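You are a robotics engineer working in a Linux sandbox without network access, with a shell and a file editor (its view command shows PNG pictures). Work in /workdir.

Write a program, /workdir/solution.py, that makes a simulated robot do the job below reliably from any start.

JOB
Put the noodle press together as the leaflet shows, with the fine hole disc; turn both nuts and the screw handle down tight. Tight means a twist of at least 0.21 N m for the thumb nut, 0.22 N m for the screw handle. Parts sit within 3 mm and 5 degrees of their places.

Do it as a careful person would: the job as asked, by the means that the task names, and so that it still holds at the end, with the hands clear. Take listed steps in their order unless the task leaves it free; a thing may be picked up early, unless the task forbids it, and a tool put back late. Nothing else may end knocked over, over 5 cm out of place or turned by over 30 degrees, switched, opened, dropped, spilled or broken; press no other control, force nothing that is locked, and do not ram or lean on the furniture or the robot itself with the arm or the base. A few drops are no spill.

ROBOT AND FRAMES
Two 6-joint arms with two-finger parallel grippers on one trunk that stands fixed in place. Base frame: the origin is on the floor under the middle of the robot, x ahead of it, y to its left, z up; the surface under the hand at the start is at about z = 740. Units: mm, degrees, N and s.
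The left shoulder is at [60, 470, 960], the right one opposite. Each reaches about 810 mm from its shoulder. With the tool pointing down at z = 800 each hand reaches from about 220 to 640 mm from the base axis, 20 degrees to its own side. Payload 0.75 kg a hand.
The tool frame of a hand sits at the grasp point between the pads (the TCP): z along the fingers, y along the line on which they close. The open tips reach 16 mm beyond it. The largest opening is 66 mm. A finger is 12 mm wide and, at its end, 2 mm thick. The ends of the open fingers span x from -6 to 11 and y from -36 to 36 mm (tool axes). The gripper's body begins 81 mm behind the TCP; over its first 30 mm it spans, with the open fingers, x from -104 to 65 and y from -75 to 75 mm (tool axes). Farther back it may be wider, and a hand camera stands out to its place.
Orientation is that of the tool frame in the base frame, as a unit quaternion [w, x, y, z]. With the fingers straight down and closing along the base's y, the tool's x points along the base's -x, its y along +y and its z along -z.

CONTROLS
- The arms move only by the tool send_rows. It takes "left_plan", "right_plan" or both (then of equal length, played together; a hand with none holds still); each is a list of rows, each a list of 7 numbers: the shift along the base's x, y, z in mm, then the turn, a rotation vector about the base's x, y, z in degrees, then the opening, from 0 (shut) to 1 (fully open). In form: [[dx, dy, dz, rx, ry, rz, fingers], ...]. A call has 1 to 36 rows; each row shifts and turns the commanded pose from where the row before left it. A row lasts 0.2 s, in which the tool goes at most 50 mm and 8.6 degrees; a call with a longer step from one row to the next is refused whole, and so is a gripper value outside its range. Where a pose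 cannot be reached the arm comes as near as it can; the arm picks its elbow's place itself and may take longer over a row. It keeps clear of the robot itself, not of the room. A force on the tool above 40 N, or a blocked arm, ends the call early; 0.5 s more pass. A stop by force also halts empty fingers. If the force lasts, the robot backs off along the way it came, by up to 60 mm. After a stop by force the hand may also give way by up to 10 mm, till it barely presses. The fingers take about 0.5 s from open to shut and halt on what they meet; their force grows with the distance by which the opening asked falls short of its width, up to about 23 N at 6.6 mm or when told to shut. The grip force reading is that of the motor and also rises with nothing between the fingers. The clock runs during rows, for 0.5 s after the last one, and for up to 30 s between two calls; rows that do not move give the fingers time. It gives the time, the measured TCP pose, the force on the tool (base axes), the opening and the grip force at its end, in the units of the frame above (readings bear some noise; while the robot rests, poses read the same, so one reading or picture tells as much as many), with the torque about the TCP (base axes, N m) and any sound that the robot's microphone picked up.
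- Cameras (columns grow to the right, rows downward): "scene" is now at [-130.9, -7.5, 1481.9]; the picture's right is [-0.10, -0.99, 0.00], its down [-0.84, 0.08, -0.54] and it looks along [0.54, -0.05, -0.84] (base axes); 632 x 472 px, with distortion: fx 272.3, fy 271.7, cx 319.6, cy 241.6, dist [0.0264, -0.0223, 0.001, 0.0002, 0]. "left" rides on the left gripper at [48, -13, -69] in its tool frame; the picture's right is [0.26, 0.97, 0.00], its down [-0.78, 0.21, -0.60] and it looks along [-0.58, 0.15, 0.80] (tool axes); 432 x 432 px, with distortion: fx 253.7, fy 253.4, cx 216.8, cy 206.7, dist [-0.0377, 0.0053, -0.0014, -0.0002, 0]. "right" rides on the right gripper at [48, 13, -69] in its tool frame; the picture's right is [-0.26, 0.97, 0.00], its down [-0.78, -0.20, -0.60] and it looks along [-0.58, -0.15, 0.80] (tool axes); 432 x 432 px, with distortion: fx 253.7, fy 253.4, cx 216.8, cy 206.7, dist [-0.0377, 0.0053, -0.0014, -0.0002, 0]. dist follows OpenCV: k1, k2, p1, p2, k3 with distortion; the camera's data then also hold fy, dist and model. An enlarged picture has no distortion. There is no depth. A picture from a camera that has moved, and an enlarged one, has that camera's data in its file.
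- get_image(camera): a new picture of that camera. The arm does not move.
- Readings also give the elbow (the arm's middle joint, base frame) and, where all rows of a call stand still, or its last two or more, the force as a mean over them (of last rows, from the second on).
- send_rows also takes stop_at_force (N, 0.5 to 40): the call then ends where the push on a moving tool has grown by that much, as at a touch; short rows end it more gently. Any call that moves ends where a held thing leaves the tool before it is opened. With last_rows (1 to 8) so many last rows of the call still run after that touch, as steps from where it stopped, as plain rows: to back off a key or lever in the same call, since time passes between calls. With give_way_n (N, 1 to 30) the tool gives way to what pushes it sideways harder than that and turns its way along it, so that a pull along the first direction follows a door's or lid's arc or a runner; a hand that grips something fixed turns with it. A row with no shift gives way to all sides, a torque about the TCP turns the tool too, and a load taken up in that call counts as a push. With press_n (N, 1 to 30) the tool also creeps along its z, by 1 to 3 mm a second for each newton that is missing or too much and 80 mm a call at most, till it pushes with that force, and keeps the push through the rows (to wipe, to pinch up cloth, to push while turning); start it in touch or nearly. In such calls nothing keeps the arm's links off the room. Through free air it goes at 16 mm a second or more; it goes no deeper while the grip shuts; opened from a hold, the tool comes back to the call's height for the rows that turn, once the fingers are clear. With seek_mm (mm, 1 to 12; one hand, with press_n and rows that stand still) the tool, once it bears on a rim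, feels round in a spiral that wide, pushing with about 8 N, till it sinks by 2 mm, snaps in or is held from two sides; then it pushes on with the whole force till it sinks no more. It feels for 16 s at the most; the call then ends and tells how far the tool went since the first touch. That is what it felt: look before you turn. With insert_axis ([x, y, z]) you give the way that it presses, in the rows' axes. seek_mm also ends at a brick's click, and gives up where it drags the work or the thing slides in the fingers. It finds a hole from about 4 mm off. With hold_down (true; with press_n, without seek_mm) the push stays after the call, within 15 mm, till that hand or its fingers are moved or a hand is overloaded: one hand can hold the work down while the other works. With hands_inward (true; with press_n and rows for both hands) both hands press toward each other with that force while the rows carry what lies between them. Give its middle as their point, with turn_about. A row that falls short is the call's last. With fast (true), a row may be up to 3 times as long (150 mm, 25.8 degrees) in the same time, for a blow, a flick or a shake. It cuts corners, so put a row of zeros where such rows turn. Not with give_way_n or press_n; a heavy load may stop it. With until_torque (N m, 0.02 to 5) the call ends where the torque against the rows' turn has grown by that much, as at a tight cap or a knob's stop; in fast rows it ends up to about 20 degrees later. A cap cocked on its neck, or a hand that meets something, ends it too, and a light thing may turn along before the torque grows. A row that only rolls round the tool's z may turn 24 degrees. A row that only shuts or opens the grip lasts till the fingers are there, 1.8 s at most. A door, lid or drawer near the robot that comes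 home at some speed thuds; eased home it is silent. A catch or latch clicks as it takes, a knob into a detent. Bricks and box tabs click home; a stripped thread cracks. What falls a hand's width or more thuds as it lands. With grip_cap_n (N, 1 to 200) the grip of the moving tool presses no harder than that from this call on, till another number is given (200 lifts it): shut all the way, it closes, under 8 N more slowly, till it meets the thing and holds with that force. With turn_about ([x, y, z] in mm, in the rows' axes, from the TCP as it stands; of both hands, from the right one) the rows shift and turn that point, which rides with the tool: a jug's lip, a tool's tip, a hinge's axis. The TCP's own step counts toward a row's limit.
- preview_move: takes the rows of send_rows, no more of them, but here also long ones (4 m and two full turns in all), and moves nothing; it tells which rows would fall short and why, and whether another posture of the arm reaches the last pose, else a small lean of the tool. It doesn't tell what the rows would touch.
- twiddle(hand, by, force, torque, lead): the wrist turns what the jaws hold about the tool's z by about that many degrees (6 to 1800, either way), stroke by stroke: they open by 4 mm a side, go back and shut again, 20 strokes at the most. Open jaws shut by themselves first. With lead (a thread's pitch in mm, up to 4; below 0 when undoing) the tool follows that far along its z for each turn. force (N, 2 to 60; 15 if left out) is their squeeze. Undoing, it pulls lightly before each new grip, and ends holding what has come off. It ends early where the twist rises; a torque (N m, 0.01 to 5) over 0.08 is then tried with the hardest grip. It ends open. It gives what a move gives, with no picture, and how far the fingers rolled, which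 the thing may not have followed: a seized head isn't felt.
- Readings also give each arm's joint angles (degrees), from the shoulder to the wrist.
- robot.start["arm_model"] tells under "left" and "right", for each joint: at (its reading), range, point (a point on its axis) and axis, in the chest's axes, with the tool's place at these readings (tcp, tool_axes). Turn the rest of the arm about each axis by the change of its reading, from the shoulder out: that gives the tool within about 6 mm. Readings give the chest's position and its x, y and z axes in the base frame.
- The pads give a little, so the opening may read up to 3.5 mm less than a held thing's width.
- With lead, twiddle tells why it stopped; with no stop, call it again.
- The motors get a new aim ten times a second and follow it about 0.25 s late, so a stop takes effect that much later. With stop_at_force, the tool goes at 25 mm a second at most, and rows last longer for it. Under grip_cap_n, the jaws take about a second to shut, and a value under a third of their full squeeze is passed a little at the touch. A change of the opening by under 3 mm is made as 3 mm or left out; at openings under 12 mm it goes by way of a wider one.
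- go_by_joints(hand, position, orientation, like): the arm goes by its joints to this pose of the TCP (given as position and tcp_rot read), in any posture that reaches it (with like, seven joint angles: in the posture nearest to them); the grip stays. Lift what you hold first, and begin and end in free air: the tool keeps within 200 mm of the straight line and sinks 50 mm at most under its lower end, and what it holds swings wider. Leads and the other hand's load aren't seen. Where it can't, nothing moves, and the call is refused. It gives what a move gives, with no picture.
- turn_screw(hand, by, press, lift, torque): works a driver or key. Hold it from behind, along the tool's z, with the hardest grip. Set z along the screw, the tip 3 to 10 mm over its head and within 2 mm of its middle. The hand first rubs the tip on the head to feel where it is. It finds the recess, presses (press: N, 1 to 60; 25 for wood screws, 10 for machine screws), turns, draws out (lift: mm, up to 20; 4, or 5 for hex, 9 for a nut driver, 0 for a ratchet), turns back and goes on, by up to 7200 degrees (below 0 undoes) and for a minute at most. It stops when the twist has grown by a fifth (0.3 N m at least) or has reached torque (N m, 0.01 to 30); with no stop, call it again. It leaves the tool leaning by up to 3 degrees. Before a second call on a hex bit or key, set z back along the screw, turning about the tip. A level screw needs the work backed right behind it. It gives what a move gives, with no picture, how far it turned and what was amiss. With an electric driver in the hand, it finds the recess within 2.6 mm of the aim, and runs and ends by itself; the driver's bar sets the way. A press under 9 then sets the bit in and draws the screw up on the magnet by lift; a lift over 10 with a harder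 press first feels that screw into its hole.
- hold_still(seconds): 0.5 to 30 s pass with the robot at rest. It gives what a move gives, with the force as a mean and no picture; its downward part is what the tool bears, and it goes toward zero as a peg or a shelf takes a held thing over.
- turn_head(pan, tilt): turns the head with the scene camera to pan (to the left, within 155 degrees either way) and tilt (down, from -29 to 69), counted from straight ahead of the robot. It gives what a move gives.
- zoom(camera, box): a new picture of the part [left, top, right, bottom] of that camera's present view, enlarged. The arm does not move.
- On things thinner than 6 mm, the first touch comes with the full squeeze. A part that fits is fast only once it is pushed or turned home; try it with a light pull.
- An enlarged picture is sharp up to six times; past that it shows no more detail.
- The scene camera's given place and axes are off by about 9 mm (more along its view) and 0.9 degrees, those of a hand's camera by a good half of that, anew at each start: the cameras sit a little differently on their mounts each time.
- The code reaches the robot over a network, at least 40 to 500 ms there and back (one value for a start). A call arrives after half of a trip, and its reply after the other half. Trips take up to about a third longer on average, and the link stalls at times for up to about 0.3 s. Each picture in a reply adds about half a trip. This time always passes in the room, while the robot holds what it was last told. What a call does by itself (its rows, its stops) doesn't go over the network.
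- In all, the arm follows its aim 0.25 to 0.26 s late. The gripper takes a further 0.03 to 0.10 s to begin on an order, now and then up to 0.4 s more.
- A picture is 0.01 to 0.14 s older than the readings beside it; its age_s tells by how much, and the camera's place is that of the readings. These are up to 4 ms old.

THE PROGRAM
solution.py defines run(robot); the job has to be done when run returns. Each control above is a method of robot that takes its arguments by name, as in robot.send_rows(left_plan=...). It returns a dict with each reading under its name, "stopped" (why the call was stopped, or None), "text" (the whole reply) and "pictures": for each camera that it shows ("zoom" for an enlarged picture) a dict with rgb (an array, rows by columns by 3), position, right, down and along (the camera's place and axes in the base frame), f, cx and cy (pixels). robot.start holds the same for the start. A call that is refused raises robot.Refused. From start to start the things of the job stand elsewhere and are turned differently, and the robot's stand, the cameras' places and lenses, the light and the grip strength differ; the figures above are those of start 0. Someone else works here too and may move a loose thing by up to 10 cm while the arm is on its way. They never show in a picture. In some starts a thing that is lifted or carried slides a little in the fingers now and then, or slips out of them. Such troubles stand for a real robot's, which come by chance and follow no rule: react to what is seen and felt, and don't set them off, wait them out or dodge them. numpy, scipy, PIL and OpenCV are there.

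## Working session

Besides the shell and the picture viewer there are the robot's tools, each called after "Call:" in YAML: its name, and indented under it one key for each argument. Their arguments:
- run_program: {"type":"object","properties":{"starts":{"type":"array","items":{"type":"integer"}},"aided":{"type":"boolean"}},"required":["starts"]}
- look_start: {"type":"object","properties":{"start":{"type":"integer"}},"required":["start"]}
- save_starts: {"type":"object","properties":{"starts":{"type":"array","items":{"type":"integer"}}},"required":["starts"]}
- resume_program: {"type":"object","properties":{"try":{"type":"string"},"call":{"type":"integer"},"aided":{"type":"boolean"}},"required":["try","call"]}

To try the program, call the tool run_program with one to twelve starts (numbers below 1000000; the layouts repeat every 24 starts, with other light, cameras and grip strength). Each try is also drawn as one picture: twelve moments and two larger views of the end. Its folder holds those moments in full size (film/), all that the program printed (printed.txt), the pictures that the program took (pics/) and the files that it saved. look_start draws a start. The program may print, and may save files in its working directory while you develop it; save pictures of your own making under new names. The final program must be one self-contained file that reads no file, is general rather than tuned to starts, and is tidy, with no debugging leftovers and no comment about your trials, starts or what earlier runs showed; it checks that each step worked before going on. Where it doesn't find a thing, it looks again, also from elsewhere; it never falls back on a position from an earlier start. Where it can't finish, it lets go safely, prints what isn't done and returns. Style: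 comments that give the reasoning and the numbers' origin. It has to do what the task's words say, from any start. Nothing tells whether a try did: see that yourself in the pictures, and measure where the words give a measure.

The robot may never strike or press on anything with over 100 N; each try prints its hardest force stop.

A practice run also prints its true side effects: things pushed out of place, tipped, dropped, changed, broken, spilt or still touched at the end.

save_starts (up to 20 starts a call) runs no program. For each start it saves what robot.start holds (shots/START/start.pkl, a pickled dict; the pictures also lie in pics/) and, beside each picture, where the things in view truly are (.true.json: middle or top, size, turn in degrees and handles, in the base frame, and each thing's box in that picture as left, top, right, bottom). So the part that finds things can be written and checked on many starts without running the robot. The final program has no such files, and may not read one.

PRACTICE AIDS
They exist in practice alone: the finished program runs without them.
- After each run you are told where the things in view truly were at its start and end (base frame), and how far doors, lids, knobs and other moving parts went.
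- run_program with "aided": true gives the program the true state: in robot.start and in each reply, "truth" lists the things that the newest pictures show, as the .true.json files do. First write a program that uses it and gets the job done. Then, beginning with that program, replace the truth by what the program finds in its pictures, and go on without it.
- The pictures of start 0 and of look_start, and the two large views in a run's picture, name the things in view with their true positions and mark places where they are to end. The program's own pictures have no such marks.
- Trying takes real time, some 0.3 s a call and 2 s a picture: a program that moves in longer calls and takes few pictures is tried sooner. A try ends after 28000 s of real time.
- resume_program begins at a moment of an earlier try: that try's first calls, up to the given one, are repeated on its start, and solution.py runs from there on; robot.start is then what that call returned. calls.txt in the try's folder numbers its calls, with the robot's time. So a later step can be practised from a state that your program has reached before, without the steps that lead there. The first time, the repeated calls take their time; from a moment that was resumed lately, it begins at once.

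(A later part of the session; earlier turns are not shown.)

```bash
cd /workdir && cat src/10_geom.py src/20_shape.py src/30_parts.py
```

```text
import functools
import itertools

import cv2
import numpy as np
from scipy.spatial import ConvexHull
from scipy.spatial.distance import cdist
from scipy.spatial.transform import Rotation

UP = np.array([0.0, 0.0, 1.0])
TABLE = 740.0  # height of the work surface, from the task


# ---------------------------------------------------------------- poses (4 x 4, mm and degrees)

def rot(vector):
    return cv2.Rodrigues(np.radians(np.asarray(vector, float)))[0]


def turn_of(matrix):
    return Rotation.from_matrix(matrix[:3, :3]).as_rotvec(degrees=True)


def pose(place=(0, 0, 0), turn=(0, 0, 0)):
    out = np.eye(4)
    out[:3, :3] = turn if np.ndim(turn) == 2 else rot(turn)
    out[:3, 3] = place
    return out


def upright(x, y, z, yaw=0.0):
    return pose((x, y, z), (0, 0, yaw))


def inv(t):
    return pose(-t[:3, :3].T @ t[:3, 3], t[:3, :3].T)


def apply(t, points):
    return np.asarray(points, float) @ t[:3, :3].T + t[:3, 3]


def shifted(t, by):
    return pose(t[:3, 3] + by, t[:3, :3])


def unit(v):
    v = np.asarray(v, float)
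    return v / np.maximum(np.linalg.norm(v, axis=-1, keepdims=True), 1e-12)


def norm(v):
    return float(np.linalg.norm(v))


def wrap(angle, period=360.0):
    return (angle + period / 2) % period - period / 2


def bearing(v):
    return float(np.degrees(np.arctan2(v[1], v[0])))


def yaw_of(t):
    return bearing(t[:3, 0])


def swing(a, b):
    """The least turn that takes direction a to direction b."""
    a, b = unit(a), unit(b)
    axis = np.cross(a, b)
    return unit(axis) * np.degrees(np.arctan2(norm(axis), a @ b))


def tilt_of(t):
    return norm(swing(t[:3, 2], UP))


def gap(a, b):
    """Shift and turn, in base axes, from pose a to pose b."""
    return np.r_[b[:3, 3] - a[:3, 3], turn_of(b[:3, :3] @ a[:3, :3].T)]


def nudged(t, by):
    return pose(t[:3, 3] + by[:3], rot(by[3:]) @ t[:3, :3])


def lever(arm):
    """Takes a small shift and turn about one point to the same about a point that lies arm farther."""
    out = np.eye(6)
    out[:3, 3:] = np.radians(np.cross(np.eye(3), arm)).T
    return out


def both_turned(t):
    return np.kron(np.eye(2), t[:3, :3])


# ---------------------------------------------------------------- shapes: edges to look for, solids that hide them

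class Shape:
    """Edge samples and solids of one rigid thing, in its own frame.

    A sample has a point, a tangent, the normals of the two faces that meet there, the radius by which
    the edge is rounded, and weights for when it shows as an outline and as a crease.
    """

    def __init__(self, step=1.5):
        self.step = step
        self.rows = []
        self.cones = np.zeros((0, 6))
        self.hulls = []
        self.group = 0

    def _add(self, points, tangent, n1, n2, radius, outline, crease, smear=0.0):
        self.group += 1
        columns = [points, tangent, n1, n2]
        count = len(points)
        extra = [np.broadcast_to(v, count)[:, None] for v in (radius, outline, crease, smear, self.group)]
        self.rows.append(np.hstack([np.broadcast_to(c, (count, 3)) for c in columns] + extra))

    def _along(self, a, b, count=None):
        a, b = np.asarray(a, float), np.asarray(b, float)
        count = count or max(2, int(norm(np.round(b - a)) / self.step))
        return a + (b - a) * ((np.arange(count) + 0.5) / count)[:, None]

    def line(self, a, b, n1, n2, radius=0.0, outline=1.0, crease=0.0):
        self._add(self._along(a, b), unit(np.subtract(b, a)), unit(n1), unit(n2), radius, outline, crease)

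    def rod(self, a, b, radius, weight=1.0, smear=0.0):
        """The two outlines of a round rod; smear averages the picture along it, over a thread's pitch."""
        for side in (1, -1):
            self._add(self._along(a, b), side * unit(np.subtract(b, a)), 0, 0, radius, weight, 0, smear)

    def circle(self, at, r, z, n1, n2, radius=0.0, outline=1.0, crease=0.0):
        count = max(12, int(2 * np.pi * round(r) / self.step))
        angle = np.arange(count) * 2 * np.pi / count
        out = np.c_[np.cos(angle), np.sin(angle), np.zeros(count)]
        normals = [out * n[0] + UP * n[1] for n in (unit(n1), unit(n2))]
        self._add(out * r + (*at, z), np.cross(UP, out), *normals, radius, outline, crease)

    def turned(self, profile, at=(0, 0), closed=False):
        """A lathed solid. The profile runs anticlockwise in (r, z): (r, z, outline weight, crease weight)."""
        corners = np.array([p[:2] for p in profile], float)
        ends = np.roll(corners, -1, 0)
        normals = unit((ends - corners)[:, ::-1] * (1, -1))
        last = len(profile) if closed else len(profile) - 1
        for i, (r, z, outline, crease) in enumerate(profile):
            if (closed or 0 < i < last) and (outline or crease):
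                self.circle(at, r, z, normals[i - 1], normals[i], 0, outline, crease)
            if i < last:
                self.cones = np.vstack([self.cones, (*at, r, z, *ends[i])])

    def solid(self, points):
        self.hulls.append(ConvexHull(np.asarray(points, float)).equations)

    def box(self, low, high, radius=0.0, top=0.0, bottom=1.0, sides=0.0):
        """A box with rounded edges; top and sides weigh its creases, bottom its lower outline."""
        low, high = np.add(low, radius, dtype=float), np.subtract(high, radius, dtype=float)
        axes = np.eye(3)
        self.hulls.append(np.r_[np.c_[axes, -high], np.c_[-axes, low]])
        for k in range(3):
            i, j = (k + 1) % 3, (k + 2) % 3
            for si, sj in itertools.product((-1, 1), repeat=2):
                a = low.copy()
                a[i], a[j] = (low, high)[si > 0][i], (low, high)[sj > 0][j]
                b = a.copy()
                b[k] = high[k]
                below = k < 2 and a[2] == low[2]
                self.line(a, b, si * axes[i], sj * axes[j], radius, bottom if below else 1.0,
                          sides if k == 2 else 0.0 if below else top)

    def done(self):
        rows = np.vstack(self.rows)
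        self.point, self.tangent, self.n1, self.n2 = (rows[:, i:i + 3] for i in (0, 3, 6, 9))
        self.radius, self.outline, self.crease, self.smear, self.group = rows[:, 12:].T
        self.smooth = ~self.n1.any(1)
        low = (self.point - self.radius[:, None]).min(0)
        high = (self.point + self.radius[:, None]).max(0)
        self.middle, self.size = (low + high) / 2, norm(high - low)
        return self

    def edges(self, eye, which=slice(None)):
        """Where the samples lie as seen from eye, their weights, and a way out of the solid from each."""
        point, n1, n2 = self.point[which], self.n1[which], self.n2[which]
        radius, smooth = self.radius[which], self.smooth[which]
        view = unit(eye - point)
        side = unit(np.cross(self.tangent[which], view))
        side *= np.where(smooth | ((side * (n1 + n2)).sum(1) > 0), 1, -1)[:, None]
        # A sight line grazes a round edge a little before its middle.
        across = np.linalg.norm(np.cross(self.tangent[which], eye - point), axis=1)
        lead = np.clip(radius / np.maximum(across, 1e-6), 0, 0.9)[:, None]
        toward = unit(view - self.tangent[which] * (view * self.tangent[which]).sum(1, keepdims=True))
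        side = side * np.sqrt(1 - lead ** 2) + toward * lead
        f1, f2 = (n1 * view).sum(1), (n2 * view).sum(1)
        outline = smooth | (f1 * f2 < 0)
        crease = (f1 > 0.03) & (f2 > 0.03)
        out = np.where(outline[:, None], side, unit(n1 + n2))
        weight = np.where(outline, self.outline[which], np.where(crease, self.crease[which], 0))
        return point + out * radius[:, None], weight, out

    def hides(self, points, eye):
        """Whether this shape lies between each of the points and the eye (all in its own frame)."""
        ray = eye - points
        hit = np.zeros(len(points), bool)
        with np.errstate(divide="ignore", invalid="ignore"):
            for planes in self.hulls:
                rate = ray @ planes[:, :3].T
                t = -(points @ planes[:, :3].T + planes[:, 3]) / np.where(rate == 0, 1e-12, rate)
                enter = np.where(rate < 0, t, 0).max(1).clip(0)
                hit |= enter < np.where(rate >= 0, t, 1).min(1).clip(None, 1)
            if len(self.cones):
                cx, cy, r0, z0, r1, z1 = self.cones.T
                x, y, z = points[:, :1] - cx, points[:, 1:2] - cy, points[:, 2:]
                dx, dy, dz = ray[:, :1], ray[:, 1:2], ray[:, 2:]
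                flat = abs(z1 - z0) < 1e-6
                t = (z0 - z) / dz
                r = np.hypot(x + t * dx, y + t * dy)
                hit |= (flat & (t > 0) & (t < 1) & ((r - r0) * (r - r1) < 0)).any(1)
                slope = np.where(flat, 0, (r1 - r0) / np.where(flat, 1, z1 - z0))
                r, dr = r0 + slope * (z - z0), slope * dz
                a, b, c = dx * dx + dy * dy - dr * dr, x * dx + y * dy - r * dr, x * x + y * y - r * r
                root = np.sqrt(b * b - a * c)
                for t in ((-b - root) / a, (-b + root) / a):
                    height = z + t * dz
                    hit |= (~flat & (t > 0) & (t < 1) & ((height - z0) * (height - z1) < 0)).any(1)
        return hit


class Balls:
    """A rough outline of an arm, for what it hides."""

    def __init__(self, balls):
        self.balls, self.middle = balls, balls[:, :3].mean(0)
        self.size = 2 * (np.linalg.norm(balls[:, :3] - self.middle, axis=1) + balls[:, 3]).max()

    def hides(self, points, eye):
        ray, centres = points - eye, self.balls[:, :3] - eye
        along = unit(ray) @ centres.T
        within = (centres ** 2).sum(1) - along ** 2 < self.balls[:, 3] ** 2
        return (within & (along > 0) & (along < np.linalg.norm(ray, axis=1)[:, None])).any(1)


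# ---------------------------------------------------------------- the things of the job (sizes measured in pictures)

def can(r, z0, z1, x=0.0, wall=np.inf):
    """A block of bulk, for keeping clear: centre, half sizes, corner radius, wall thickness."""
    return x, 0, (z0 + z1) / 2, 0, 0, (z1 - z0) / 2, r, wall


def slab(low, high):
    return (*np.add(low, high) / 2, *np.subtract(high, low) / 2, 0, np.inf)


def ring_of(r, z, count=8, x=0.0):
    angle = np.arange(count) * 2 * np.pi / count
    return np.c_[x + r * np.cos(angle), r * np.sin(angle), np.full(count, z)]


def grid(xs, ys, zs):
    return np.array(list(itertools.product(xs, ys, zs)), float)


class Kind:
    """A kind of thing: its edges, its bulk, spots that show its colour, how it lies on the table, and the
    turn after which it looks the same (0 for a round thing)."""

    def __init__(self, name, shape, bulk, spots, period=0, rest=pose()):
        self.name, self.shape, self.spots, self.period, self.rest = name, shape.done(), spots, period, rest
        self.bulk = np.array(bulk, float)
        self.balls = np.vstack([self._skin(*block) for block in self.bulk])

    @staticmethod
    def _skin(x, y, z, hx, hy, hz, r, _):
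        """Points (as balls of no radius) on the outside of one block."""
        def steps(half):
            return np.linspace(-half, half, int(half / 9) + 2)
        if r:
            points = np.vstack([ring_of(r, h, int(r / 3) + 6) for h in steps(hz)])
        else:
            points = grid(steps(hx), steps(hy), steps(hz))
        return np.c_[points + (x, y, z), np.zeros(len(points))]

    def lying(self, x, y, yaw=0.0):
        return upright(x, y, TABLE, yaw) @ self.rest


STUD, STUD_TOP, RING_TOP = 75.0, 220.0, 90.0


def frame_kind():
    s, bulk = Shape(), [slab((-95, -65, 0), (95, 65, 12)), can(33, 70, RING_TOP, wall=5)]
    s.box((-95, -65, 0), (95, 65, 12), 3, bottom=0.5)
    for x in (-STUD, STUD):
        s.rod((x, 0, 21), (x, 0, 190), 7)
        s.rod((x, 0, 191), (x, 0, 218), 3.7, 0.6, 2.5)
        s.turned([(11, 12, 0, 0), (11, 18, 0.3, 0), (7, 20, 0, 0), (7, 190, 1, 0.3), (3.6, 190, 0, 0),
                  (3.6, 219, 0, 0), (3.3, STUD_TOP, 1, 0.3), (0, STUD_TOP, 0, 0)], (x, 0))
        near, far = sorted(np.sign(x) * np.array([31, 86]))
        s.box((near, -11, 70), (far, 11, 82), 2)
        bulk += [can(7, 12, 190, x), can(4, 190, STUD_TOP, x), can(11, 12, 18, x), slab((near, -11, 70), (far, 11, 82))]
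    s.turned([(19, 70, 1, 0), (33, 70, 1, 0), (33, RING_TOP, 1, 0.5), (28.4, RING_TOP, 1, 0.5), (26.3, 74, 0, 0.3),
              (19, 74, 1, 0.3)], closed=True)
    s.rod((0, 0, 70), (0, 0, RING_TOP), 33)
    return Kind("frame", s, bulk, {"green": grid((-85, -45, 0, 45, 85), (-55, -30, 30, 55), (12,))}, 180)


def dish_kind():
    s = Shape()
    s.turned([(0, 0, 0, 0), (41.1, 0, 1, 0), (50.15, 15.9, 1, 0), (50.3, 17, 1, 0.5), (47.2, 17, 1, 1),
              (40.4, 1.2, 0, 1), (0, 1.2, 0, 0)])
    return Kind("dish", s, [can(50.3, 0, 17, wall=9)], {"grey": np.r_[ring_of(44, 9, 12), ring_of(20, 1)]})


def disc_kind():
    s = Shape(1.0)
    s.turned([(0, 0, 0, 0), (23.7, 0, 1, 0), (25.5, 1.8, 1, 0), (25.5, 2.4, 1, 0), (24.9, 3, 1, 0), (0, 3, 0, 0)])
    # Both discs lie on stands 12 mm high.
    return Kind("disc", s, [can(25.5, 0, 3)], {"brass": ring_of(21.5, 3, 12)}, rest=pose((0, 0, 12)))


def barrel_kind():
    s = Shape()
    s.turned([(21.5, 0, 1, 0), (24, 0, 1, 0), (25, 1, 1, 0), (25, 58.5, 1, 0), (23.5, 60, 1, 0), (21.5, 60, 1, 1)],
             closed=True)
    s.rod((0, 0, 2), (0, 0, 58), 25)
    return Kind("barrel", s, [can(25, 0, 60, wall=3.5)], {"brass": np.r_[ring_of(20, 8), ring_of(20, 28)]})


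def piston_kind():
    s = Shape(1.0)
    s.turned([(0, 0, 0, 0), (19.9, 0, 1, 0), (20.9, 1, 1, 0), (20.9, 19, 1, 0), (19.9, 20, 1, 0), (8.9, 20, 0, 0.4),
              (8.9, 74, 1, 0), (7.9, 75, 1, 0.3), (0, 75, 0, 0)])
    s.rod((0, 0, 2), (0, 0, 18), 20.9)
    s.rod((0, 0, 20), (0, 0, 73), 8.9)
    return Kind("piston", s, [can(20.9, 0, 20), can(8.9, 20, 75)],
                {"grey": np.r_[ring_of(16, 10), grid((0,), (0,), (35, 45, 55, 65))]})


def bar_kind():
    s = Shape()
    s.box((-92, -15, 0), (92, 15, 14), 0.2, top=0.3, bottom=0.6)
    for x in (-STUD, STUD):
        s.circle((x, 0), 4.75, 14, (0, 1), (-1, 0), 0, 1, 1)
    s.turned([(14, 14, 0, 1), (14, 22, 1, 0.3), (8.4, 22, 1, 0.5), (6.4, 20, 0, 0), (0, 20, 0, 0)])
    s.rod((0, 0, 15), (0, 0, 21), 14)
    return Kind("bar", s, [slab((-92, -15, 0), (92, 15, 14)), can(14, 14, 22)],
                {"green": grid((-86, -60, -45, -30, 30, 45, 60, 86), (-8, 8), (10,)), "brass": ring_of(11, 22, 6)}, 180)


def nut_kind():
    s = Shape(0.8)
    s.turned([(4.3, 0, 0, 0), (9.6, 0, 1, 0), (9.6, 4.4, 0, 0), (14.83, 4.4, 0.6, 0), (14.83, 14.9, 0.6, 0),
              (13.7, 16, 0.6, 0), (4.3, 16, 1, 1)], closed=True)
    s.rod((0, 0, 4.4), (0, 0, 15), 14.9)
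    return Kind("nut", s, [can(15, 4.4, 16), can(9.6, 0, 4.4)], {"brass": ring_of(10, 16)})


def screw_kind():
    s = Shape(1.0)
    s.box((-31, -9, 81), (31, 9, 99), 6)
    s.turned([(0, 0, 0, 0), (4, 0, 1, 0), (5, 1.5, 0, 0), (5, 57, 0, 0), (11, 57, 1, 0.5), (11, 63, 1, 0.5),
              (7, 63, 0, 0.3), (7, 83, 0, 0)])
    s.rod((0, 0, 3), (0, 0, 55), 5.56, 0.6, 4)
    s.rod((0, 0, 57), (0, 0, 63), 11)
    s.rod((0, 0, 63), (0, 0, 81), 7)
    # Lying, it rests on collar and handle, so its tip points 3 degrees up.
    return Kind("screw", s, [can(6, 0, 57), can(11, 57, 63), can(7, 63, 81), slab((-31, -9, 81), (31, 9, 99))],
                {"red": grid((-24, -12, 0, 12, 24), (0,), (87, 93)), "grey": grid((0,), (0,), (10, 25, 40, 60))},
                360, pose((0, 60, 14.1), (93, 0, 0)))


def block_kind():
    s = Shape()
    s.box((-20, -20, 0), (20, 20, 58), 0.3, top=0.4, sides=0.3)
    s.circle((0, 0), 7.5, 58, (0, 1), (-1, 0), 0, 1, 1)
    return Kind("block", s, [slab((-20, -20, 0), (20, 20, 58))],
                {"brass": np.r_[ring_of(15, 58), ring_of(15, 12)]}, 90)


def leaflet_kind():
    """The leaning board, in its own plane: its rim, the printed grid and the dark view from above."""
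    s = Shape(4.0)
    s.box((-210, 0, -2), (210, 302, 0), top=1.0)
    lines = [((x, 7), (x, 271)) for x in np.linspace(-201, 201, 6)] + [((-201, y), (201, y)) for y in (7, 139, 271)]
    patch = [(123.4, 38.7), (196.3, 38.7), (196.3, 87.8), (123.4, 87.8)]
    for weight, edges in ((0.4, lines), (1.0, zip(patch, patch[1:] + patch[:1]))):
        for a, b in edges:
            s.line((*a, 0), (*b, 0), UP, UP, 0, 0, weight)
    return Kind("leaflet", s, [slab((-210, 0, -25), (210, 302, 0))], {"green": grid((130, 142, 178, 190), (44, 82), (0,))},
                360, pose((0, -94, 1), (61, 0, 0)))


FRAME, DISH, DISC, BARREL, PISTON, BAR, NUT, SCREW, BLOCK, LEAFLET = (make() for make in (
    frame_kind, dish_kind, disc_kind, barrel_kind, piston_kind, bar_kind, nut_kind, screw_kind, block_kind,
    leaflet_kind))


# ---------------------------------------------------------------- the gripper (tool axes)

WIDEST, TIP = 66.0, 16.0


def finger_section(z, opening):
    """x range, inner and outer y of a finger at depth z. The fingers are wedges whose tips meet first."""
    back = TIP - z
    inner = opening / 2 - 0.1 + 0.103 * back
    return -1.8 - 0.371 * back, 8.2 + 0.17 * back, inner, inner + 1.9 + 0.447 * back


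@functools.lru_cache(64)
def jaws(opening):
    """The fingers as the hand's camera sees them."""
    s = Shape(0.7)
    for side in (-1, 1):
        def corner(z, which):
            low, high, inner, outer = finger_section(z, opening)
            x, y = ((high - 0.02 * (TIP - z), inner), (low, inner), (high + 0.02 * (TIP - z) - 0.2, outer), (low, outer))[which]
            return x, side * y, z
        inside, outside, front, back = (0, -side, -0.1), (0, side, 0.35), (1, 0, 0.2), (-1, 0, 0.35)
        s.line(corner(TIP, 0), corner(-29, 0), inside, front)
        s.line(corner(TIP, 1), corner(-39, 1), inside, back)
        s.line(corner(TIP, 2), corner(-19, 2), outside, front)
        s.line(corner(TIP, 0), corner(TIP, 1), inside, UP)
        s.line(corner(TIP, 0), corner(TIP, 2), front, UP)
        s.solid([corner(z, k) for z in (TIP, -52) for k in range(4)])
        s.solid([corner(z, k) for z in (-36, -75) for k in range(4)]
                + [(30, side * y, -52) for y in finger_section(-52, opening)[2:]])
    return s.done()


@functools.lru_cache(64)
def hand_balls(hand, opening):
    """Balls (x, y, z, radius) that fill the fingers, and those that fill the rest of the hand."""
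    fingers = []
    for z in (15, 9, 2, -7, -18, -30, -42, -54, -68):
        low, high, inner, outer = finger_section(max(z, -56), opening)
        r = min((outer - inner) / 2, 1 + (TIP - z) / 4)
        # The pad is 12 mm wide about the TCP; near its root the finger bulges toward the camera.
        low, high = min(low, -6), 29 if z < -45 else high
        fingers += [(x, side * (inner + outer) / 2, z, r) for side in (-1, 1)
                    for x in np.linspace(low + 0.7 * r, high - 0.7 * r, 3)]
    body = [(x, y, -95, 17) for x in (-21, 11) for y in np.linspace(-62, 62, 8)]
    body += [(52, 16 if hand == "right" else -16, -93, 17), (32, 0, -98, 14),  # the hand's camera on its stalk
             (-96, 0, -121, 27), (-80, 0, -138, 27), (-50, 0, -135, 20),  # the housing opposite
             (-8, 0, -130, 38), (0, 0, -165, 33), (0, 0, -200, 38)]
    return np.array(fingers), np.array(body, float)
```

```bash
cd /workdir && cat src/40_fit.py src/50_kin.py src/55_belief.py src/60_room.py
```

```text
# ---------------------------------------------------------------- fitting shapes to pictures

def camera_pose(picture):
    axes = np.array([picture["right"], picture["down"], picture["along"]], float).T
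    return pose(picture["position"], Rotation.from_matrix(axes).as_matrix())


class View:
    """One picture and the camera that took it."""

    def __init__(self, picture, camera):
        self.rgb = np.ascontiguousarray(picture["rgb"])
        self.f, self.cx, self.cy = picture["f"], picture["cx"], picture["cy"]
        self.camera, self.place = camera, camera.place
        self.height, self.width = self.rgb.shape[:2]
        # The root lifts the contrast in the dark green parts to that of the bright ones.
        self.tone = cv2.GaussianBlur(np.sqrt(self.rgb.astype(np.float32) + 6), (0, 0), 0.7)
        self._maps = {}

    @property
    def eye(self):
        return self.place[:3, 3]

    def local(self, points):
        return (np.asarray(points, float) - self.eye) @ self.place[:3, :3]

    def project(self, points):
        local = self.local(points)
        return local[..., :2] / np.maximum(local[..., 2:], 1.0) * self.f + (self.cx, self.cy)

    def rates(self, points, about):
        """How the points' pixels change with a shift, and with a turn about the given point (n x 2 x 6)."""
        local = self.local(points)
        flat = np.concatenate([np.tile(np.eye(2), (len(local), 1, 1)), -(local[:, :2] / local[:, 2:])[..., None]], 2)
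        shift = flat @ self.place[:3, :3].T * (self.f / local[:, 2])[:, None, None]
        return np.concatenate([shift, np.radians(np.cross((points - about)[:, None], shift))], 2)

    def scale(self, point):
        """Pixels to a millimetre at that point."""
        return self.f / max(self.local(point)[2], 1.0)

    def inside(self, pixel, margin=3):
        return ((pixel > margin) & (pixel < (self.width - 1 - margin, self.height - 1 - margin))).all(-1)

    def sample(self, pixel, image=None):
        pixel = np.asarray(pixel, np.float32)
        flat = pixel.reshape(len(pixel), -1, 2)
        out = cv2.remap(self.tone if image is None else image, flat, None, cv2.INTER_LINEAR,
                        borderMode=cv2.BORDER_REPLICATE)
        return out.reshape(*pixel.shape[:-1], -1)

    def edge_maps(self, shrink):
        """Edge strength (0 to 1) for eight directions, in a picture shrunk by that factor."""
        if shrink not in self._maps:
            small = cv2.resize(self.tone, None, fx=1 / shrink, fy=1 / shrink, interpolation=cv2.INTER_AREA)
            gx, gy = (cv2.Sobel(small, cv2.CV_32F, *d, ksize=3) / 8 for d in ((1, 0), (0, 1)))
            xx, xy, yy = (gx * gx).sum(2), (gx * gy).sum(2), (gy * gy).sum(2)
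            strength = np.sqrt(xx + yy)
            # What stands out from its surroundings counts: soft shadows and busy print do not.
            strength = strength / (strength + 0.12 + cv2.GaussianBlur(strength, (0, 0), 3))
            angle = np.arctan2(2 * xy, xx - yy)
            maps = [strength * np.clip(np.cos(angle - k * np.pi / 4), 0, 1) ** 2 for k in range(8)]
            self._maps[shrink] = np.array([cv2.GaussianBlur(cv2.dilate(m, np.ones((3, 3))) + m, (0, 0), 0.6) / 2
                                           for m in maps])
        return self._maps[shrink]


def hidden(points, eye, blockers):
    """Which points lie behind any of the blockers, each a shape and its pose."""
    out = np.zeros(len(points), bool)
    rays = unit(points - eye)
    for shape, place in blockers:
        centre = apply(place, shape.middle) - eye
        near = ~out & (np.linalg.norm(np.cross(rays, centre), axis=1) < shape.size / 2 + 30)
        if near.any():
            back = inv(place)
            out[near] = shape.hides(apply(back, points[near]), apply(back, eye))
    return out


class Trace:
    """The samples of a shape that one view shows at a pose."""

    def __init__(self, view, shape, place, blockers=(), spacing=4.0, most=500):
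        self.view, self.shape = view, shape
        eye = apply(inv(place), view.eye)
        points, weight, out = shape.edges(eye)
        world = apply(place, points)
        which = np.flatnonzero((weight > 0) & (view.local(world)[:, 2] > 20) & view.inside(view.project(world)))
        stride = max(1.0, spacing / (shape.step * view.scale(apply(place, shape.middle))), len(which) / most / 1.5)
        which = which[np.arange(0, len(which) - 0.5, stride).astype(int)]
        lifted = points[which] + 0.35 * out[which]
        seen = ~shape.hides(lifted, eye)
        seen[seen] = ~hidden(apply(place, lifted[seen]), view.eye, blockers)
        self.which, self.weight = which[seen], weight[which[seen]]
        self.points = points[self.which]

    def __len__(self):
        return len(self.which)

    def pixels(self, place):
        """Pixel, unit normal and pixels a millimetre along the edge, for each sample."""
        pixel = self.view.project(apply(place, self.points))
        along = self.view.project(apply(place, self.points + 0.1 * self.shape.tangent[self.which])) - pixel
        return pixel, unit(along)[:, ::-1] * (1, -1), np.linalg.norm(along, axis=1) * 10

    def directions(self, place):
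        """Which of the eight edge maps each sample belongs to."""
        normal = self.pixels(place)[1]
        return np.round(np.arctan2(normal[:, 1], normal[:, 0]) * 8 / np.pi).astype(int) % 8

    def search(self, place, reach):
        """Keeps, for each sample, the four strongest edges within reach pixels across it."""
        self.start, self.normal, density = self.pixels(place)
        across = np.arange(-reach - 2, reach + 2.1, 0.5)
        length = np.maximum(3.0, self.shape.smear[self.which] * density)
        along = self.normal[:, ::-1] * (1, -1) * length[:, None]
        spots = (self.start[:, None, None] + across[None, :, None, None] * self.normal[:, None, None]
                 + np.linspace(-0.4, 0.4, 5)[None, None, :, None] * along[:, None, None])
        profile = self.view.sample(spots).mean(2)
        slope = np.linalg.norm(profile[:, 3:] - profile[:, :-3], axis=2) / 1.5
        left, mid, right = slope[:, :-2], slope[:, 1:-1], slope[:, 2:]
        peak = np.where((mid > left) & (mid >= right), mid, 0)
        best = np.argsort(-peak, axis=1)[:, :4]
        left, mid, right, peak = (np.take_along_axis(v, best, 1) for v in (left, mid, right, peak))
        self.offset = across[best + 1] + 0.75 + 0.25 * (left - right) / np.minimum(left - 2 * mid + right, -1e-6)
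        # A slope of 0.15 a pixel is about twice the grain; the floor under a peak takes soft shading out.
        peak = np.maximum(peak - np.quantile(slope, 0.3, axis=1)[:, None], 0)
        self.strength = peak ** 2 / (peak ** 2 + 0.15 ** 2) * (0.35 + 0.65 * peak / (peak.max(1, keepdims=True) + 1e-6))

    def misfit(self, place, spread):
        """Distance to the likeliest edge, its weight, and how the distance changes with the pose."""
        world = apply(place, self.points)
        moved = ((self.view.project(world) - self.start) * self.normal).sum(1)
        distance = self.offset - moved[:, None]
        likely = self.strength / (1 + (distance / spread) ** 2) ** 2
        best = likely.argmax(1)[:, None]
        distance, likely = (np.take_along_axis(v, best, 1)[:, 0] for v in (distance, likely))
        return distance, likely, (self.normal[:, None] @ self.view.rates(world, place[:3, 3]))[:, 0]


class Fit:
    """A fitted pose and its covariance. score is the share of the expected edges that were found, count
    their number, and surprise the squared distance from where it was expected, in standard deviations."""

    def __init__(self, place, spread, score=0.0, count=0, surprise=0.0):
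        self.place, self.spread, self.score, self.count, self.surprise = place, spread, score, count, surprise

    @property
    def merit(self):
        return self.score * self.count / (self.count + 8) - 0.003 * self.surprise


def refine(view, shape, place, prior, spread, blockers, reach):
    """Moves a shape from place till its edges lie on the picture's, held to prior by the covariance spread."""
    stiffness = np.linalg.inv(spread)
    for reach in [r for r in (14, 9, 5, 3) if r <= reach] + [2, 2]:
        trace = Trace(view, shape, place, blockers)
        if len(trace) < 6:
            return Fit(prior, spread)
        trace.search(place, reach)
        for width in np.geomspace(0.8 * reach, max(0.8, reach / 3), 4):
            distance, likely, rates = trace.misfit(place, width)
            # Neighbouring samples share their errors, so each counts as good to two pixels only.
            weight = trace.weight * likely / max(2.0, width) ** 2
            info = stiffness + rates.T @ (rates * weight[:, None])
            place = nudged(place, np.linalg.solve(info, stiffness @ gap(place, prior) + rates.T @ (weight * distance)))
    away = gap(prior, place)
    score = np.average(np.minimum(1, 2 * likely), weights=trace.weight)
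    return Fit(place, np.linalg.inv(info), score, len(trace), away @ stiffness @ away)


def slide(view, shape, place, blockers, reach):
    """Slides the shape's edges over the picture by up to reach pixels; gives the best scores and shifts."""
    shrink = int(np.clip(round(shape.size * view.scale(apply(place, shape.middle)) / 130), 1, 3))
    trace = Trace(view, shape, place, blockers, spacing=3 * shrink, most=160)
    if len(trace) < 6:
        return []
    span = int(min(reach, view.width / 2) / shrink) + 1
    maps = np.pad(view.edge_maps(shrink), ((0, 0), (span, span + 1), (span, span + 1)), constant_values=0.12)
    total = np.zeros((2 * span + 1,) * 2, np.float32)
    corners = ((trace.pixels(place)[0] + 0.5) / shrink).astype(int)
    for (u, v), direction, weight in zip(corners, trace.directions(place), trace.weight / trace.weight.sum()):
        total += weight * maps[direction, v:v + 2 * span + 1, u:u + 2 * span + 1]
    peaks = sorted(np.argwhere(total == cv2.dilate(total, np.ones((5, 5)))), key=lambda p: -total[p[0], p[1]])
    return [(total[v, u], (np.array([u, v]) - span) * shrink) for v, u in peaks[:4]]


def locate(view, shape, prior, spread, blockers):
    """The best fit of a shape that is expected at prior, with that covariance."""
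    trace = Trace(view, shape, prior, blockers, most=60)
    if len(trace) < 6:
        return Fit(prior, spread)
    rates = view.rates(apply(prior, trace.points), prior[:3, 3])
    mean, root = rates.mean(0), np.linalg.cholesky(spread)
    scatter = mean @ spread @ mean.T + np.eye(2)
    gain = spread @ mean.T @ np.linalg.inv(scatter)
    # Sliding covers the shift in the picture; the greatest change of the outline beyond that needs its own starts.
    _, bends, ways = np.linalg.svd((rates - mean).reshape(-1, 6) @ root / np.sqrt(len(rates)), full_matrices=False)
    starts = []
    for times in (0, -1.6, 1.6) if bends[0] > 3 else (0,):
        place = nudged(prior, times * root @ ways[0])
        for score, shift in slide(view, shape, place, blockers, 4 * np.sqrt(np.trace(scatter)) + 2):
            unlikely = shift @ np.linalg.solve(scatter, shift) + times ** 2
            starts.append((score - 0.002 * unlikely, nudged(place, gain @ shift)))
    starts.sort(key=lambda start: -start[0])
    fits = [refine(view, shape, place, prior, spread, blockers, 5 + 2 * bends[0])
            for place in [prior] + [place for _, place in starts[:3]]]
    return max(fits, key=lambda fit: fit.merit)


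# ---------------------------------------------------------------- kinematics

class Linkage:
    """Closed-form kinematics of one arm. The left arm mirrors the right; its three roll angles are negated."""

    def __init__(self, start, hand):
        model = start["arm_model"][hand]
        points = np.array(model["point"], float)
        self.mirror = np.array([1, 1, 1, 1, 1, 1] if hand == "right" else [-1, 1, 1, -1, 1, -1], float)
        self.shoulder = points[1] + start["chest position"]
        upper = points[3] - points[1]
        self.upper, self.fore = norm(upper), norm(points[5] - points[3])
        self.tool = norm(model["tcp"] - points[5])
        self.crank = np.degrees(np.arctan2(norm(upper[:2]), upper[2])) - model["at"][1]
        self.limits = np.delete(np.array(model["range"], float), 2, 0)

    def chain(self, q):
        """Elbow, wrist and tool pose."""
        waist = rot((0, 0, q[0]))
        elbow = self.shoulder + waist @ rot((0, q[1] + self.crank, 0)) @ UP * self.upper
        turn = waist @ rot((0, q[1] + q[2], 0))
        wrist = elbow + turn[:, 2] * self.fore
        turn = turn @ rot((0, 0, q[3])) @ rot((0, q[4], 0)) @ rot((0, 0, q[5]))
        return elbow, wrist, pose(wrist + turn[:, 2] * self.tool, turn)

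    def forward(self, q):
        return self.chain(q)[2]

    def inverse(self, tool, near=None):
        """The elbow-up joint angles, with the wrist bent forward; None where the arm is too short."""
        x, y, z = tool[:3, 3] - tool[:3, 2] * self.tool - self.shoulder
        out, span = np.hypot(x, y), np.sqrt(x * x + y * y + z * z)
        bend = (span ** 2 - self.upper ** 2 - self.fore ** 2) / (2 * self.upper * self.fore)
        if abs(bend) > 1:
            return None
        bend = np.arccos(bend)
        lean = np.arctan2(out, z) - np.arctan2(self.fore * np.sin(bend), self.upper + self.fore * np.cos(bend))
        q = np.degrees([np.arctan2(y, x), lean, bend, 0, 0, 0]) + (0, -self.crank, self.crank, 0, 0, 0)
        rest = (rot((0, 0, q[0])) @ rot((0, q[1] + q[2], 0))).T @ tool[:3, :3]
        q[3:] = np.degrees([np.arctan2(rest[1, 2], rest[0, 2]), np.arccos(np.clip(rest[2, 2], -1, 1)),
                            np.arctan2(rest[2, 1], -rest[2, 0])])
        if near is not None:
            q[5] = near[5] + wrap(q[5] - near[5])
        return q


# ---------------------------------------------------------------- what is believed, and how surely

class Belief:
    """One Kalman filter over the poses of all things, the cameras' mounts and the arms' errors.

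    The readings are some degrees off, so only pictures tie a hand to a part. Every fit of a shape in a picture
    measures the pose between a camera and a thing, and corrects all that has a share in that pose.
    """

    def __init__(self):
        self.nodes, self.spread = [], np.zeros((0, 0))

    def add(self, node, size):
        self.nodes.append(node)
        self.spread = np.pad(self.spread, (0, size))
        return slice(len(self.spread) - size, len(self.spread))

    def rates(self, node, point):
        """How a node's pose, taken about that point, changes with the whole state."""
        out = np.zeros((6, len(self.spread)))
        while node is not None:
            out[:, node.slots] = lever(point - node.place[:3, 3]) @ node.rates()
            node = node.parent
        return out

    def between(self, node, other):
        """The same for the pose of one node as seen from another, and the covariance of that pose."""
        point = node.place[:3, 3]
        rates = self.rates(node, point) - self.rates(other, point)
        return rates, rates @ self.spread @ rates.T

    def expect(self, node, camera):
        """As between, plus what a fit errs by of itself: 0.1 mm, and 0.3 % of the distance along the sight line."""
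        rates, spread = self.between(node, camera)
        sight = node.place[:3, 3] - camera.place[:3, 3]
        spread += np.diag(np.square([0.1] * 3 + [0.05] * 3))
        spread[:3, :3] += np.outer(sight, sight) * 0.003 ** 2
        return rates, spread

    def take(self, node, camera, fit):
        rates, spread = self.expect(node, camera)
        gain = self.spread @ rates.T @ np.linalg.inv(spread)
        change = gain @ gap(node.place, fit.place)
        self.spread -= gain @ (spread - fit.spread) @ gain.T
        self.spread = (self.spread + self.spread.T) / 2
        for each in self.nodes:
            each.correct(change[each.slots])


class Node:
    """A pose that is being estimated, relative to its parent (None for the room)."""

    def __init__(self, belief, parent, place, sigma):
        self.belief, self.slots = belief, belief.add(self, len(sigma))
        self.put(parent, place, sigma)

    @property
    def place(self):
        return self.local if self.parent is None else self.parent.place @ self.local

    def rates(self):
        return np.eye(6) if self.parent is None else both_turned(self.parent.place)

    def correct(self, by):
        self.local = nudged(self.local, by)

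    def put(self, parent, place, sigma, about=None):
        """Starts afresh at this pose in the room, from now on going with that parent."""
        self.parent, self.local = parent, place if parent is None else inv(parent.place) @ place
        self.belief.spread[self.slots] = self.belief.spread[:, self.slots] = 0
        self.loosen(sigma, about)

    def loosen(self, sigma, about=None):
        """Allows for a move of that size, along and round the axes of about (by default upright, at the node)."""
        about = pose(self.place[:3, 3]) if about is None else about
        rates = self.rates().T @ lever(self.place[:3, 3] - about[:3, 3]) @ both_turned(about)
        self.belief.spread[self.slots, self.slots] += rates @ np.diag(np.square(sigma)) @ rates.T


def flat(shift, turn=0.0):
    """The spread of something that stands on a level top."""
    return [shift, shift, 0.1, 0.1, 0.1, turn]


class Thing(Node):
    def __init__(self, belief, kind, place, sigma):
        self.kind, self.shape = kind, kind.shape
        super().__init__(belief, None, place, sigma)

    @property
    def outline(self):
        return apply(self.place, self.kind.balls[:, :3])

    @property
    def middle(self):
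        return apply(self.place, self.shape.middle)


class Camera(Node):
    def __init__(self, rig, name, arm, sigma):
        self.rig, self.name, self.arm = rig, name, arm
        picture = rig.last["pictures"][name]
        self.told = camera_pose(picture)
        if arm:
            self.told = inv(arm.read) @ self.told
        super().__init__(rig.belief, arm, arm.place @ self.told if arm else self.told, sigma)
        self.whole, self.white = View(picture, self), None

    def sees(self, points, tool=None):
        """The points' pixels, and which of them are in the picture (with the tool there, if given)."""
        self.whole.place = self.place if tool is None else tool @ self.local
        pixel = self.whole.project(points)
        return pixel, self.whole.inside(pixel, 6) & (self.whole.local(points)[:, 2] > 30)

    def shoot(self, points=None, margin=0.0):
        """A picture, enlarged (which also undistorts it) to show the points with so many mm round them."""
        size = np.array([self.whole.width, self.whole.height], float)
        middle, half = size / 2, size / 2
        if points is not None:
            pixel, shown = self.sees(points)
            if shown.any():
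                border = margin * self.whole.scale(points[shown].mean(0)) + 5
                low, high = (pixel.min(0) - border).clip(0, size), (pixel.max(0) + border).clip(0, size)
                half = size / 2 * np.clip(((high - low) / size).max(), 1 / 6, 1)  # sharp up to six times
                middle = ((low + high) / 2).clip(half, size - half)
        box = [float(v) for v in (*(middle - half), *(middle + half))]
        picture = self.rig.robot.zoom(camera=self.name, box=box)["pictures"]["zoom"]
        if self.arm:
            # The arm creeps; the picture tells the reading of its own moment.
            self.arm.note(camera_pose(picture) @ inv(self.told))
        return View(picture, self)


# ---------------------------------------------------------------- keeping clear

def moved_balls(place, balls):
    return np.c_[apply(place, balls[:, :3]), balls[:, 3]]


class Obstacles:
    """The table, the bulk of some things, and some balls (the other arm)."""

    def __init__(self, things, balls=None):
        blocks = [(place @ pose(block[:3]), block[3:]) for kind, place in things for block in kind.bulk]
        back = np.array([inv(place) for place, _ in blocks]).reshape(-1, 4, 4)
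        self.turns, self.shifts = back[:, :3, :3], back[:, :3, 3]
        self.sizes = np.array([size for _, size in blocks]).reshape(-1, 5)
        self.centres = np.array([place[:3, 3] for place, _ in blocks]).reshape(-1, 3)
        self.radii = np.hypot(np.hypot(*self.sizes[:, :2].T) + self.sizes[:, 3], self.sizes[:, 2])
        self.balls = balls

    def room(self, balls, table=True, enough=40.0):
        """The least gap between the balls and any obstacle, up to enough."""
        points, radius = balls[:, :3], balls[:, 3]
        least = min(enough, (points[:, 2] - radius).min() - TABLE) if table else enough
        low, high = (points - radius[:, None]).min(0), (points + radius[:, None]).max(0)
        near = np.linalg.norm(self.centres - self.centres.clip(low, high), axis=1) < self.radii + enough
        if near.any():
            hx, hy, hz, r, wall = self.sizes[near].T[:, :, None]
            x, y, z = np.abs(self.turns[near] @ points.T + self.shifts[near][:, :, None]).transpose(1, 0, 2)
            x, y, z = x - hx, y - hy, z - hz
            out = np.hypot(x.clip(0), y.clip(0)) + np.minimum(np.maximum(x, y), 0) - r
            out = np.maximum(out, -out - wall)
            distance = np.hypot(out.clip(0), z.clip(0)) + np.minimum(np.maximum(out, z), 0)
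            least = min(least, (distance - radius).min())
        if self.balls is not None:
            other = self.balls[:, :3]
            other = self.balls[np.linalg.norm(other - other.clip(low, high), axis=1) < self.balls[:, 3] + enough]
            if len(other):
                least = min(least, (cdist(points, other[:, :3]) - radius[:, None] - other[:, 3]).min())
        return float(least)
```

```bash
cd /workdir && cat dev/tools.py dev/arm1.py dev/scn.py dev/expB.py; ls tools; cat tools/*; ls runs/013_start0 runs/011_start24 | head -40
```

```text
import pickle,glob,sys,os
for _f in sorted(glob.glob('/workdir/src/*.py')):
    exec(compile(open(_f).read(),_f,'exec'))
np.set_printoptions(precision=2,suppress=True,linewidth=200)
def overlay(view,items,up=2,others=()):
    im=cv2.resize(view.rgb,None,fx=up,fy=up,interpolation=cv2.INTER_CUBIC)
    im=(255*(im/255.)**0.7).astype(np.uint8)
    for shape,place in items:
        t=Trace(view,shape,place,others,spacing=4,most=1500)
        if not len(t): continue
        px,_,_=t.pixels(place)
        for (u,v),w in zip((px+.5)*up-.5,t.weight):
            cv2.circle(im,(int(round(u*16)),int(round(v*16))),14,(255,0,255) if w>=.6 else (0,255,255),-1,cv2.LINE_AA,4)
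    return im
def montage(ims,cols,path='/tmp/a.png'):
    from PIL import Image
    w=max(i.shape[1] for i in ims); h=max(i.shape[0] for i in ims)
    W=Image.new('RGB',(w*cols,h*((len(ims)+cols-1)//cols)))
    for k,i in enumerate(ims): W.paste(Image.fromarray(i),(w*(k%cols),h*(k//cols)))
    W.save(path)
class Arm:
    def __init__(self, rig, hand):
        self.rig, self.hand = rig, hand
        self.link = Linkage(rig.last, hand)
        self.aim = self.read
        self.grip = 1.0
        self.lag = np.array([[-0.1, -0.2, -1.2, -0.3, 0.2, -0.3], [0.3, 1.6, -0.2, 0.3, 0.7, 0.2]])
    def get(self, name): return self.rig.last[self.hand + "_" + name]
    @property
    def read(self):
        w, x, y, z = self.get("tcp_rot")
        return pose(self.get("position"), Rotation.from_quat([x, y, z, w]).as_matrix())
    @property
    def q(self):
        raw=np.delete(self.get("joint angles"), 2) * self.link.mirror
        q=self.link.inverse(self.read, raw)
        return raw if q is None or abs(q-raw).max()>1 else (q+raw)/2
    def send(self, aims, **kw):
        rows=[]
        for aim in aims:
            step=gap(self.aim,aim); n=int(max(1,np.ceil(norm(step[:3])/48),np.ceil(norm(step[3:])/8.4)))
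            rows+=[[*map(float,step/n),self.grip]]*n; self.aim=aim
        while rows:
            r=self.rig.call('send_rows',**{self.hand+'_plan':rows[:36]},**kw); rows=rows[36:]
            if r['stopped']: print('STOP',r['stopped']); self.aim=self.read; break
    def joints(self,q1,v=30):
        q0=self.link.inverse(self.aim,self.q); g=gap(self.aim,self.link.forward(q1))
        n=int(max(norm(g[:3])/v,abs(q1-q0).max()/7,2))+1
        self.send([self.link.forward(q0+(q1-q0)*s) for s in np.arange(1,n+1)/n])
    def go(self,T,v=30):
        q=self.link.inverse(T); assert q is not None,T
        self.joints(q,v)
    def fine(self,T,times=4):
        goal=self.link.inverse(T,self.q)
        for k in range(times):
            q=self.q; d=goal-q
            move=abs(d)>np.array([.04,.08,.08,.1,.08,.15])
            side=(d<0).astype(int); lag=self.lag[side,np.arange(6)]; mid=self.lag.mean(0)
            qc=np.where(move,goal-lag,q-mid); qr=np.where(move,goal-mid,q-mid)
            self.send([self.link.forward(qc)]*3+[self.link.forward(qr)])
            q2=self.q; e=q2-qc
            for j in np.flatnonzero(move):
                self.lag[side[j],j]+=0.7*(e[j]-self.lag[side[j],j])
            print('   fine',gap(T,self.read),q2-goal,self.get('ft_force'))
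class Rig:
    def __init__(s,robot): s.robot=robot; s.last=robot.start; s.log=[]
    def call(s,name,**kw):
        r=getattr(s.robot,name)(**kw)
        if 'left_position' in r: s.last=r
        if 'truth' in r: s.truth=r['truth']
        return r
    def pic(s,cam,box=None,tag=None):
        if box is None: box=[0,0,632,472] if cam=='scene' else [0,0,432,432]
        r=s.call('zoom',camera=cam,box=[float(b) for b in box]); p=r['pictures']['zoom']
        s.log.append(dict(cam=cam,pic=p,tag=tag,box=box,r={k:v for k,v in s.last.items() if k!='pictures'},truth=r.get('truth'),keys=list(r)))
        return p
    def save(s):
        import pickle; pickle.dump(s.log,open('log.pkl','wb'))
np.set_printoptions(precision=2,suppress=True,linewidth=200)
DOWN=rot((0,180,0))
def tool_at(p,az,tilt=0,roll=0): return pose(p,rot((0,0,az))@rot((0,180-tilt,0))@rot((0,0,roll)))
def box_at(p,X,rad,W=432,H=432):
    v_=View(p); u,v=v_.project(np.array(X,float)); s=max(v_.scale(np.array(X,float))*rad,H/12)
    a=s*W/H; u=np.clip(u,a,W-a); v=np.clip(v,s,H-s)
    return [u-a,v-s,u+a,v+s]
exec(open('/workdir/dev/tools.py').read())
NAMES={'press frame':FRAME,'catch dish':DISH,'fine hole disc':DISC,'star disc':DISC,'press barrel':BARREL,'press piston':PISTON,'cross bar':BAR,'thumb nut':NUT,'screw handle':SCREW}
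def truths(L):
    T={}
    for e in L:
        for t in e['truth'] or []: T[t['name'],round(t['centre'][0]/3),round(t['centre'][1]/3)]=t
    return list(T.values())
def poses(t):
    k=NAMES[t['name']]; c=np.array(t['centre'])
    if k is SCREW:
        R=rot((0,0,t['yaw']))@rot((93,0,0)); return [pose(c-r[:,2]*49.5,r) for r in (R,rot((0,0,180))@R)]
    return [k.lying(c[0],c[1],t['yaw'])]
def calibrated(st):
    L=pickle.load(open(f'/workdir/runs/011_start{st}/log.pkl','rb')); TT=truths(L)
    tiles=[e for e in L if e['tag'] in('tile','leaflet')]; V=[View(e['pic']) for e in tiles]; C=V[0].camera
    A=np.diag(1/np.square([9,9,9,.9,.9,.9])); b=np.zeros(6); found=[]
    for t in TT:
        if t['name'] not in NAMES: continue
        k=NAMES[t['name']]; best=None
        for P in poses(t):
            v=min(V[:-1],key=lambda v:norm(v.project(apply(P,k.shape.middle))-(316,236)))
            for sc,d in slide(v,k.shape,P,35):
                f=refine([v],k.shape,shifted(P,d),[15,15,15,1,1,1])
                if best is None or f.score>best[0].score: best=(f,P,v)
        if best and best[0].score>.5:
            f,P,v=best; found.append((k,P,f,v,t))
            c=apply(P,k.shape.middle); r=c-C[:3,3]; d=apply(f.place,k.shape.middle)-c; u=unit(r)
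            W=(np.eye(3)-np.outer(u,u))/.6**2+np.outer(u,u)/6**2
            J=-np.c_[np.eye(3),np.radians(np.cross(np.eye(3),r).T)]
            A+=J.T@W@J; b+=J.T@W@d
    x=np.linalg.solve(A,b); C=nudged(C,x)
    for v in V: v.camera=C
    return V,found,TT,x
if __name__=='__main__':
    out={}; col={}
    for st in range(24,36):
        V,found,TT,x=calibrated(st); out[st]=(V[0].camera,[(t['name'],P) for k,P,f,v,t in found],TT)
        white=np.median(np.vstack([v.rgb[::8,::8].reshape(-1,3) for v in V[1:4]+V[6:9]]),0)
        print(st,x,white,' '.join('%s %.2f'%(k.name,f.score) for k,P,f,v,t in found))
        for k,P,f,v,t in found:
            for c,pts in k.spots.items():
                px=v.project(apply(P,pts)); px=px[v.inside(px)]
                if len(px): col.setdefault((k.name,c),[]).append(v.sample(px,cv2.blur(v.rgb,(3,3)).astype(np.float32))/white)
    for k,v in col.items():
        v=np.vstack(v)+.01; f=np.c_[v[:,1],v[:,0]/v[:,1],v[:,2]/v[:,1]]
        print(k,'G',np.quantile(f[:,0],[.05,.5,.95]),'R/G',np.quantile(f[:,1],[.05,.5,.95]),'B/G',np.quantile(f[:,2],[.05,.5,.95]))
    pickle.dump(out,open('/workdir/dev/scn.pkl','wb'))
NAMES={'press frame':FRAME,'catch dish':DISH,'fine hole disc':DISC,'star disc':DISC,'press barrel':BARREL,'press piston':PISTON,'cross bar':BAR,'thumb nut':NUT,'screw handle':SCREW}
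def balls_at(a,q):
    e,w,T=a.link.chain(q); f,b=hand_balls(a.hand,66)
    arm=[(*(e+(w-e)*s),38) for s in np.linspace(0,1,7)]
    return np.r_[moved_balls(T,np.r_[f,b]),arm]
def run(robot):
    rig=Rig(robot); A={h:Arm(rig,h) for h in('left','right')}; rng=np.random.default_rng(1)
    park=np.array([0,-25,105,0,100,0.])
    for h,s in(('left',1),('right',-1)):
        A[h].joints(park+[0,0,0,0,0,0])
    sc=rig.pic('scene',tag='full'); v=View(sc)
    for x in(360,580):
        for y in(450,225,0,-225,-450): rig.pic('scene',box_at(sc,(x,y,770),135,632,472),'tile')
    rig.pic('scene',box_at(sc,(700,0,870),300,632,472),'leaflet')
    rig.pic('scene',tag='full')
    fr=[t for t in rig.truth if t['name']=='press frame'][0]; F=upright(*fr['centre'][:2],740,fr['yaw'])
    class W: bulk=np.array([slab((590,-500,0),(1200,560,270)),slab((0,-900,0),(1200,900,95))])
    ob=Obstacles([(FRAME,F),(W,pose((0,0,740)))])
    for h,s in(('left',1),('right',-1)):
        a=A[h]; C=pose((48,-13*s,-69),Rotation.from_matrix(np.array([[.26*s,.97,0],[-.78,.21*s,-.6],[-.58,.15*s,.8]]).T).as_matrix())
        a.joints(np.array([-35*s,-10,100,0,90,0.]))
        for g in(.15,.5,1):
            a.grip=g; a.send([a.aim]*3); rig.pic(h,[40,100,392,432],'fingers')
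        cur=a.q; n=0
        for _ in range(20000):
            P=np.array([rng.uniform(250,560),rng.uniform(-150,450)*s+.5*F[1,3],rng.uniform(860,1100)])
            az=bearing(P-a.link.shoulder)
            T=pose(P,rot(rng.normal(size=3)*[9,9,0])@tool_at(P,az,rng.uniform(0,15),rng.uniform(-165,165))[:3,:3])
            q=a.link.inverse(T)
            if q is None or q[4]<25 or q[4]>118 or q[2]<25 or abs(q[3])>80: continue
            c=apply(inv(T@C),apply(F,[(0,0,60),(75,0,150),(-75,0,150)]))
            if (c[:,2]<60).any() or abs(c[:,:2]/c[:,2:]).max()>.75 or c[0,2]>420: continue
            if min(ob.room(balls_at(a,cur+(q-cur)*t)) for t in np.linspace(.1,1,20))<28: continue
            a.joints(q,40); a.send([a.aim]*2); cur=q; n+=1
            rig.pic(h,None,'look')
            if n%10==0:
                for sg in(1,-1):
                    d=sg*np.array([1,1.5,-1.5,2,2,2]); a.joints(q+d); a.joints(q); a.send([a.aim]*2); rig.pic(h,None,'back%d'%sg)
            if n>=20: break
        a.send([shifted(a.aim,[0,0,0])]); 
        up=np.array([cur[0],-15,85,0,100,cur[5]])
        print(h,n,min(ob.room(balls_at(a,cur+(up-cur)*t)) for t in np.linspace(.1,1,20)))
        a.joints(up); a.joints(park)
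    rig.save()
mont.py
import sys
from PIL import Image, ImageDraw
# usage: mont.py out cols scale files...
out=sys.argv[1]; cols=int(sys.argv[2]); sc=float(sys.argv[3]); fs=sys.argv[4:]
ims=[Image.open(f).convert('RGB') for f in fs]
ims=[i.resize((int(i.width*sc),int(i.height*sc)),Image.LANCZOS) for i in ims]
w=max(i.width for i in ims); h=max(i.height for i in ims)
W=Image.new('RGB',(w*cols,h*((len(ims)+cols-1)//cols)))
for k,(i,f) in enumerate(zip(ims,fs)):
    ImageDraw.Draw(i).text((3,3),f.split('/')[-1],fill=(255,0,255))
    W.paste(i,(w*(k%cols),h*(k//cols)))
W.save(out)
runs/011_start24:
calls.txt
film
film.png
log.pkl
pics
printed.txt
solution.py

runs/013_start0:
calls.txt
film
film.png
pics
printed.txt
solution.py
```

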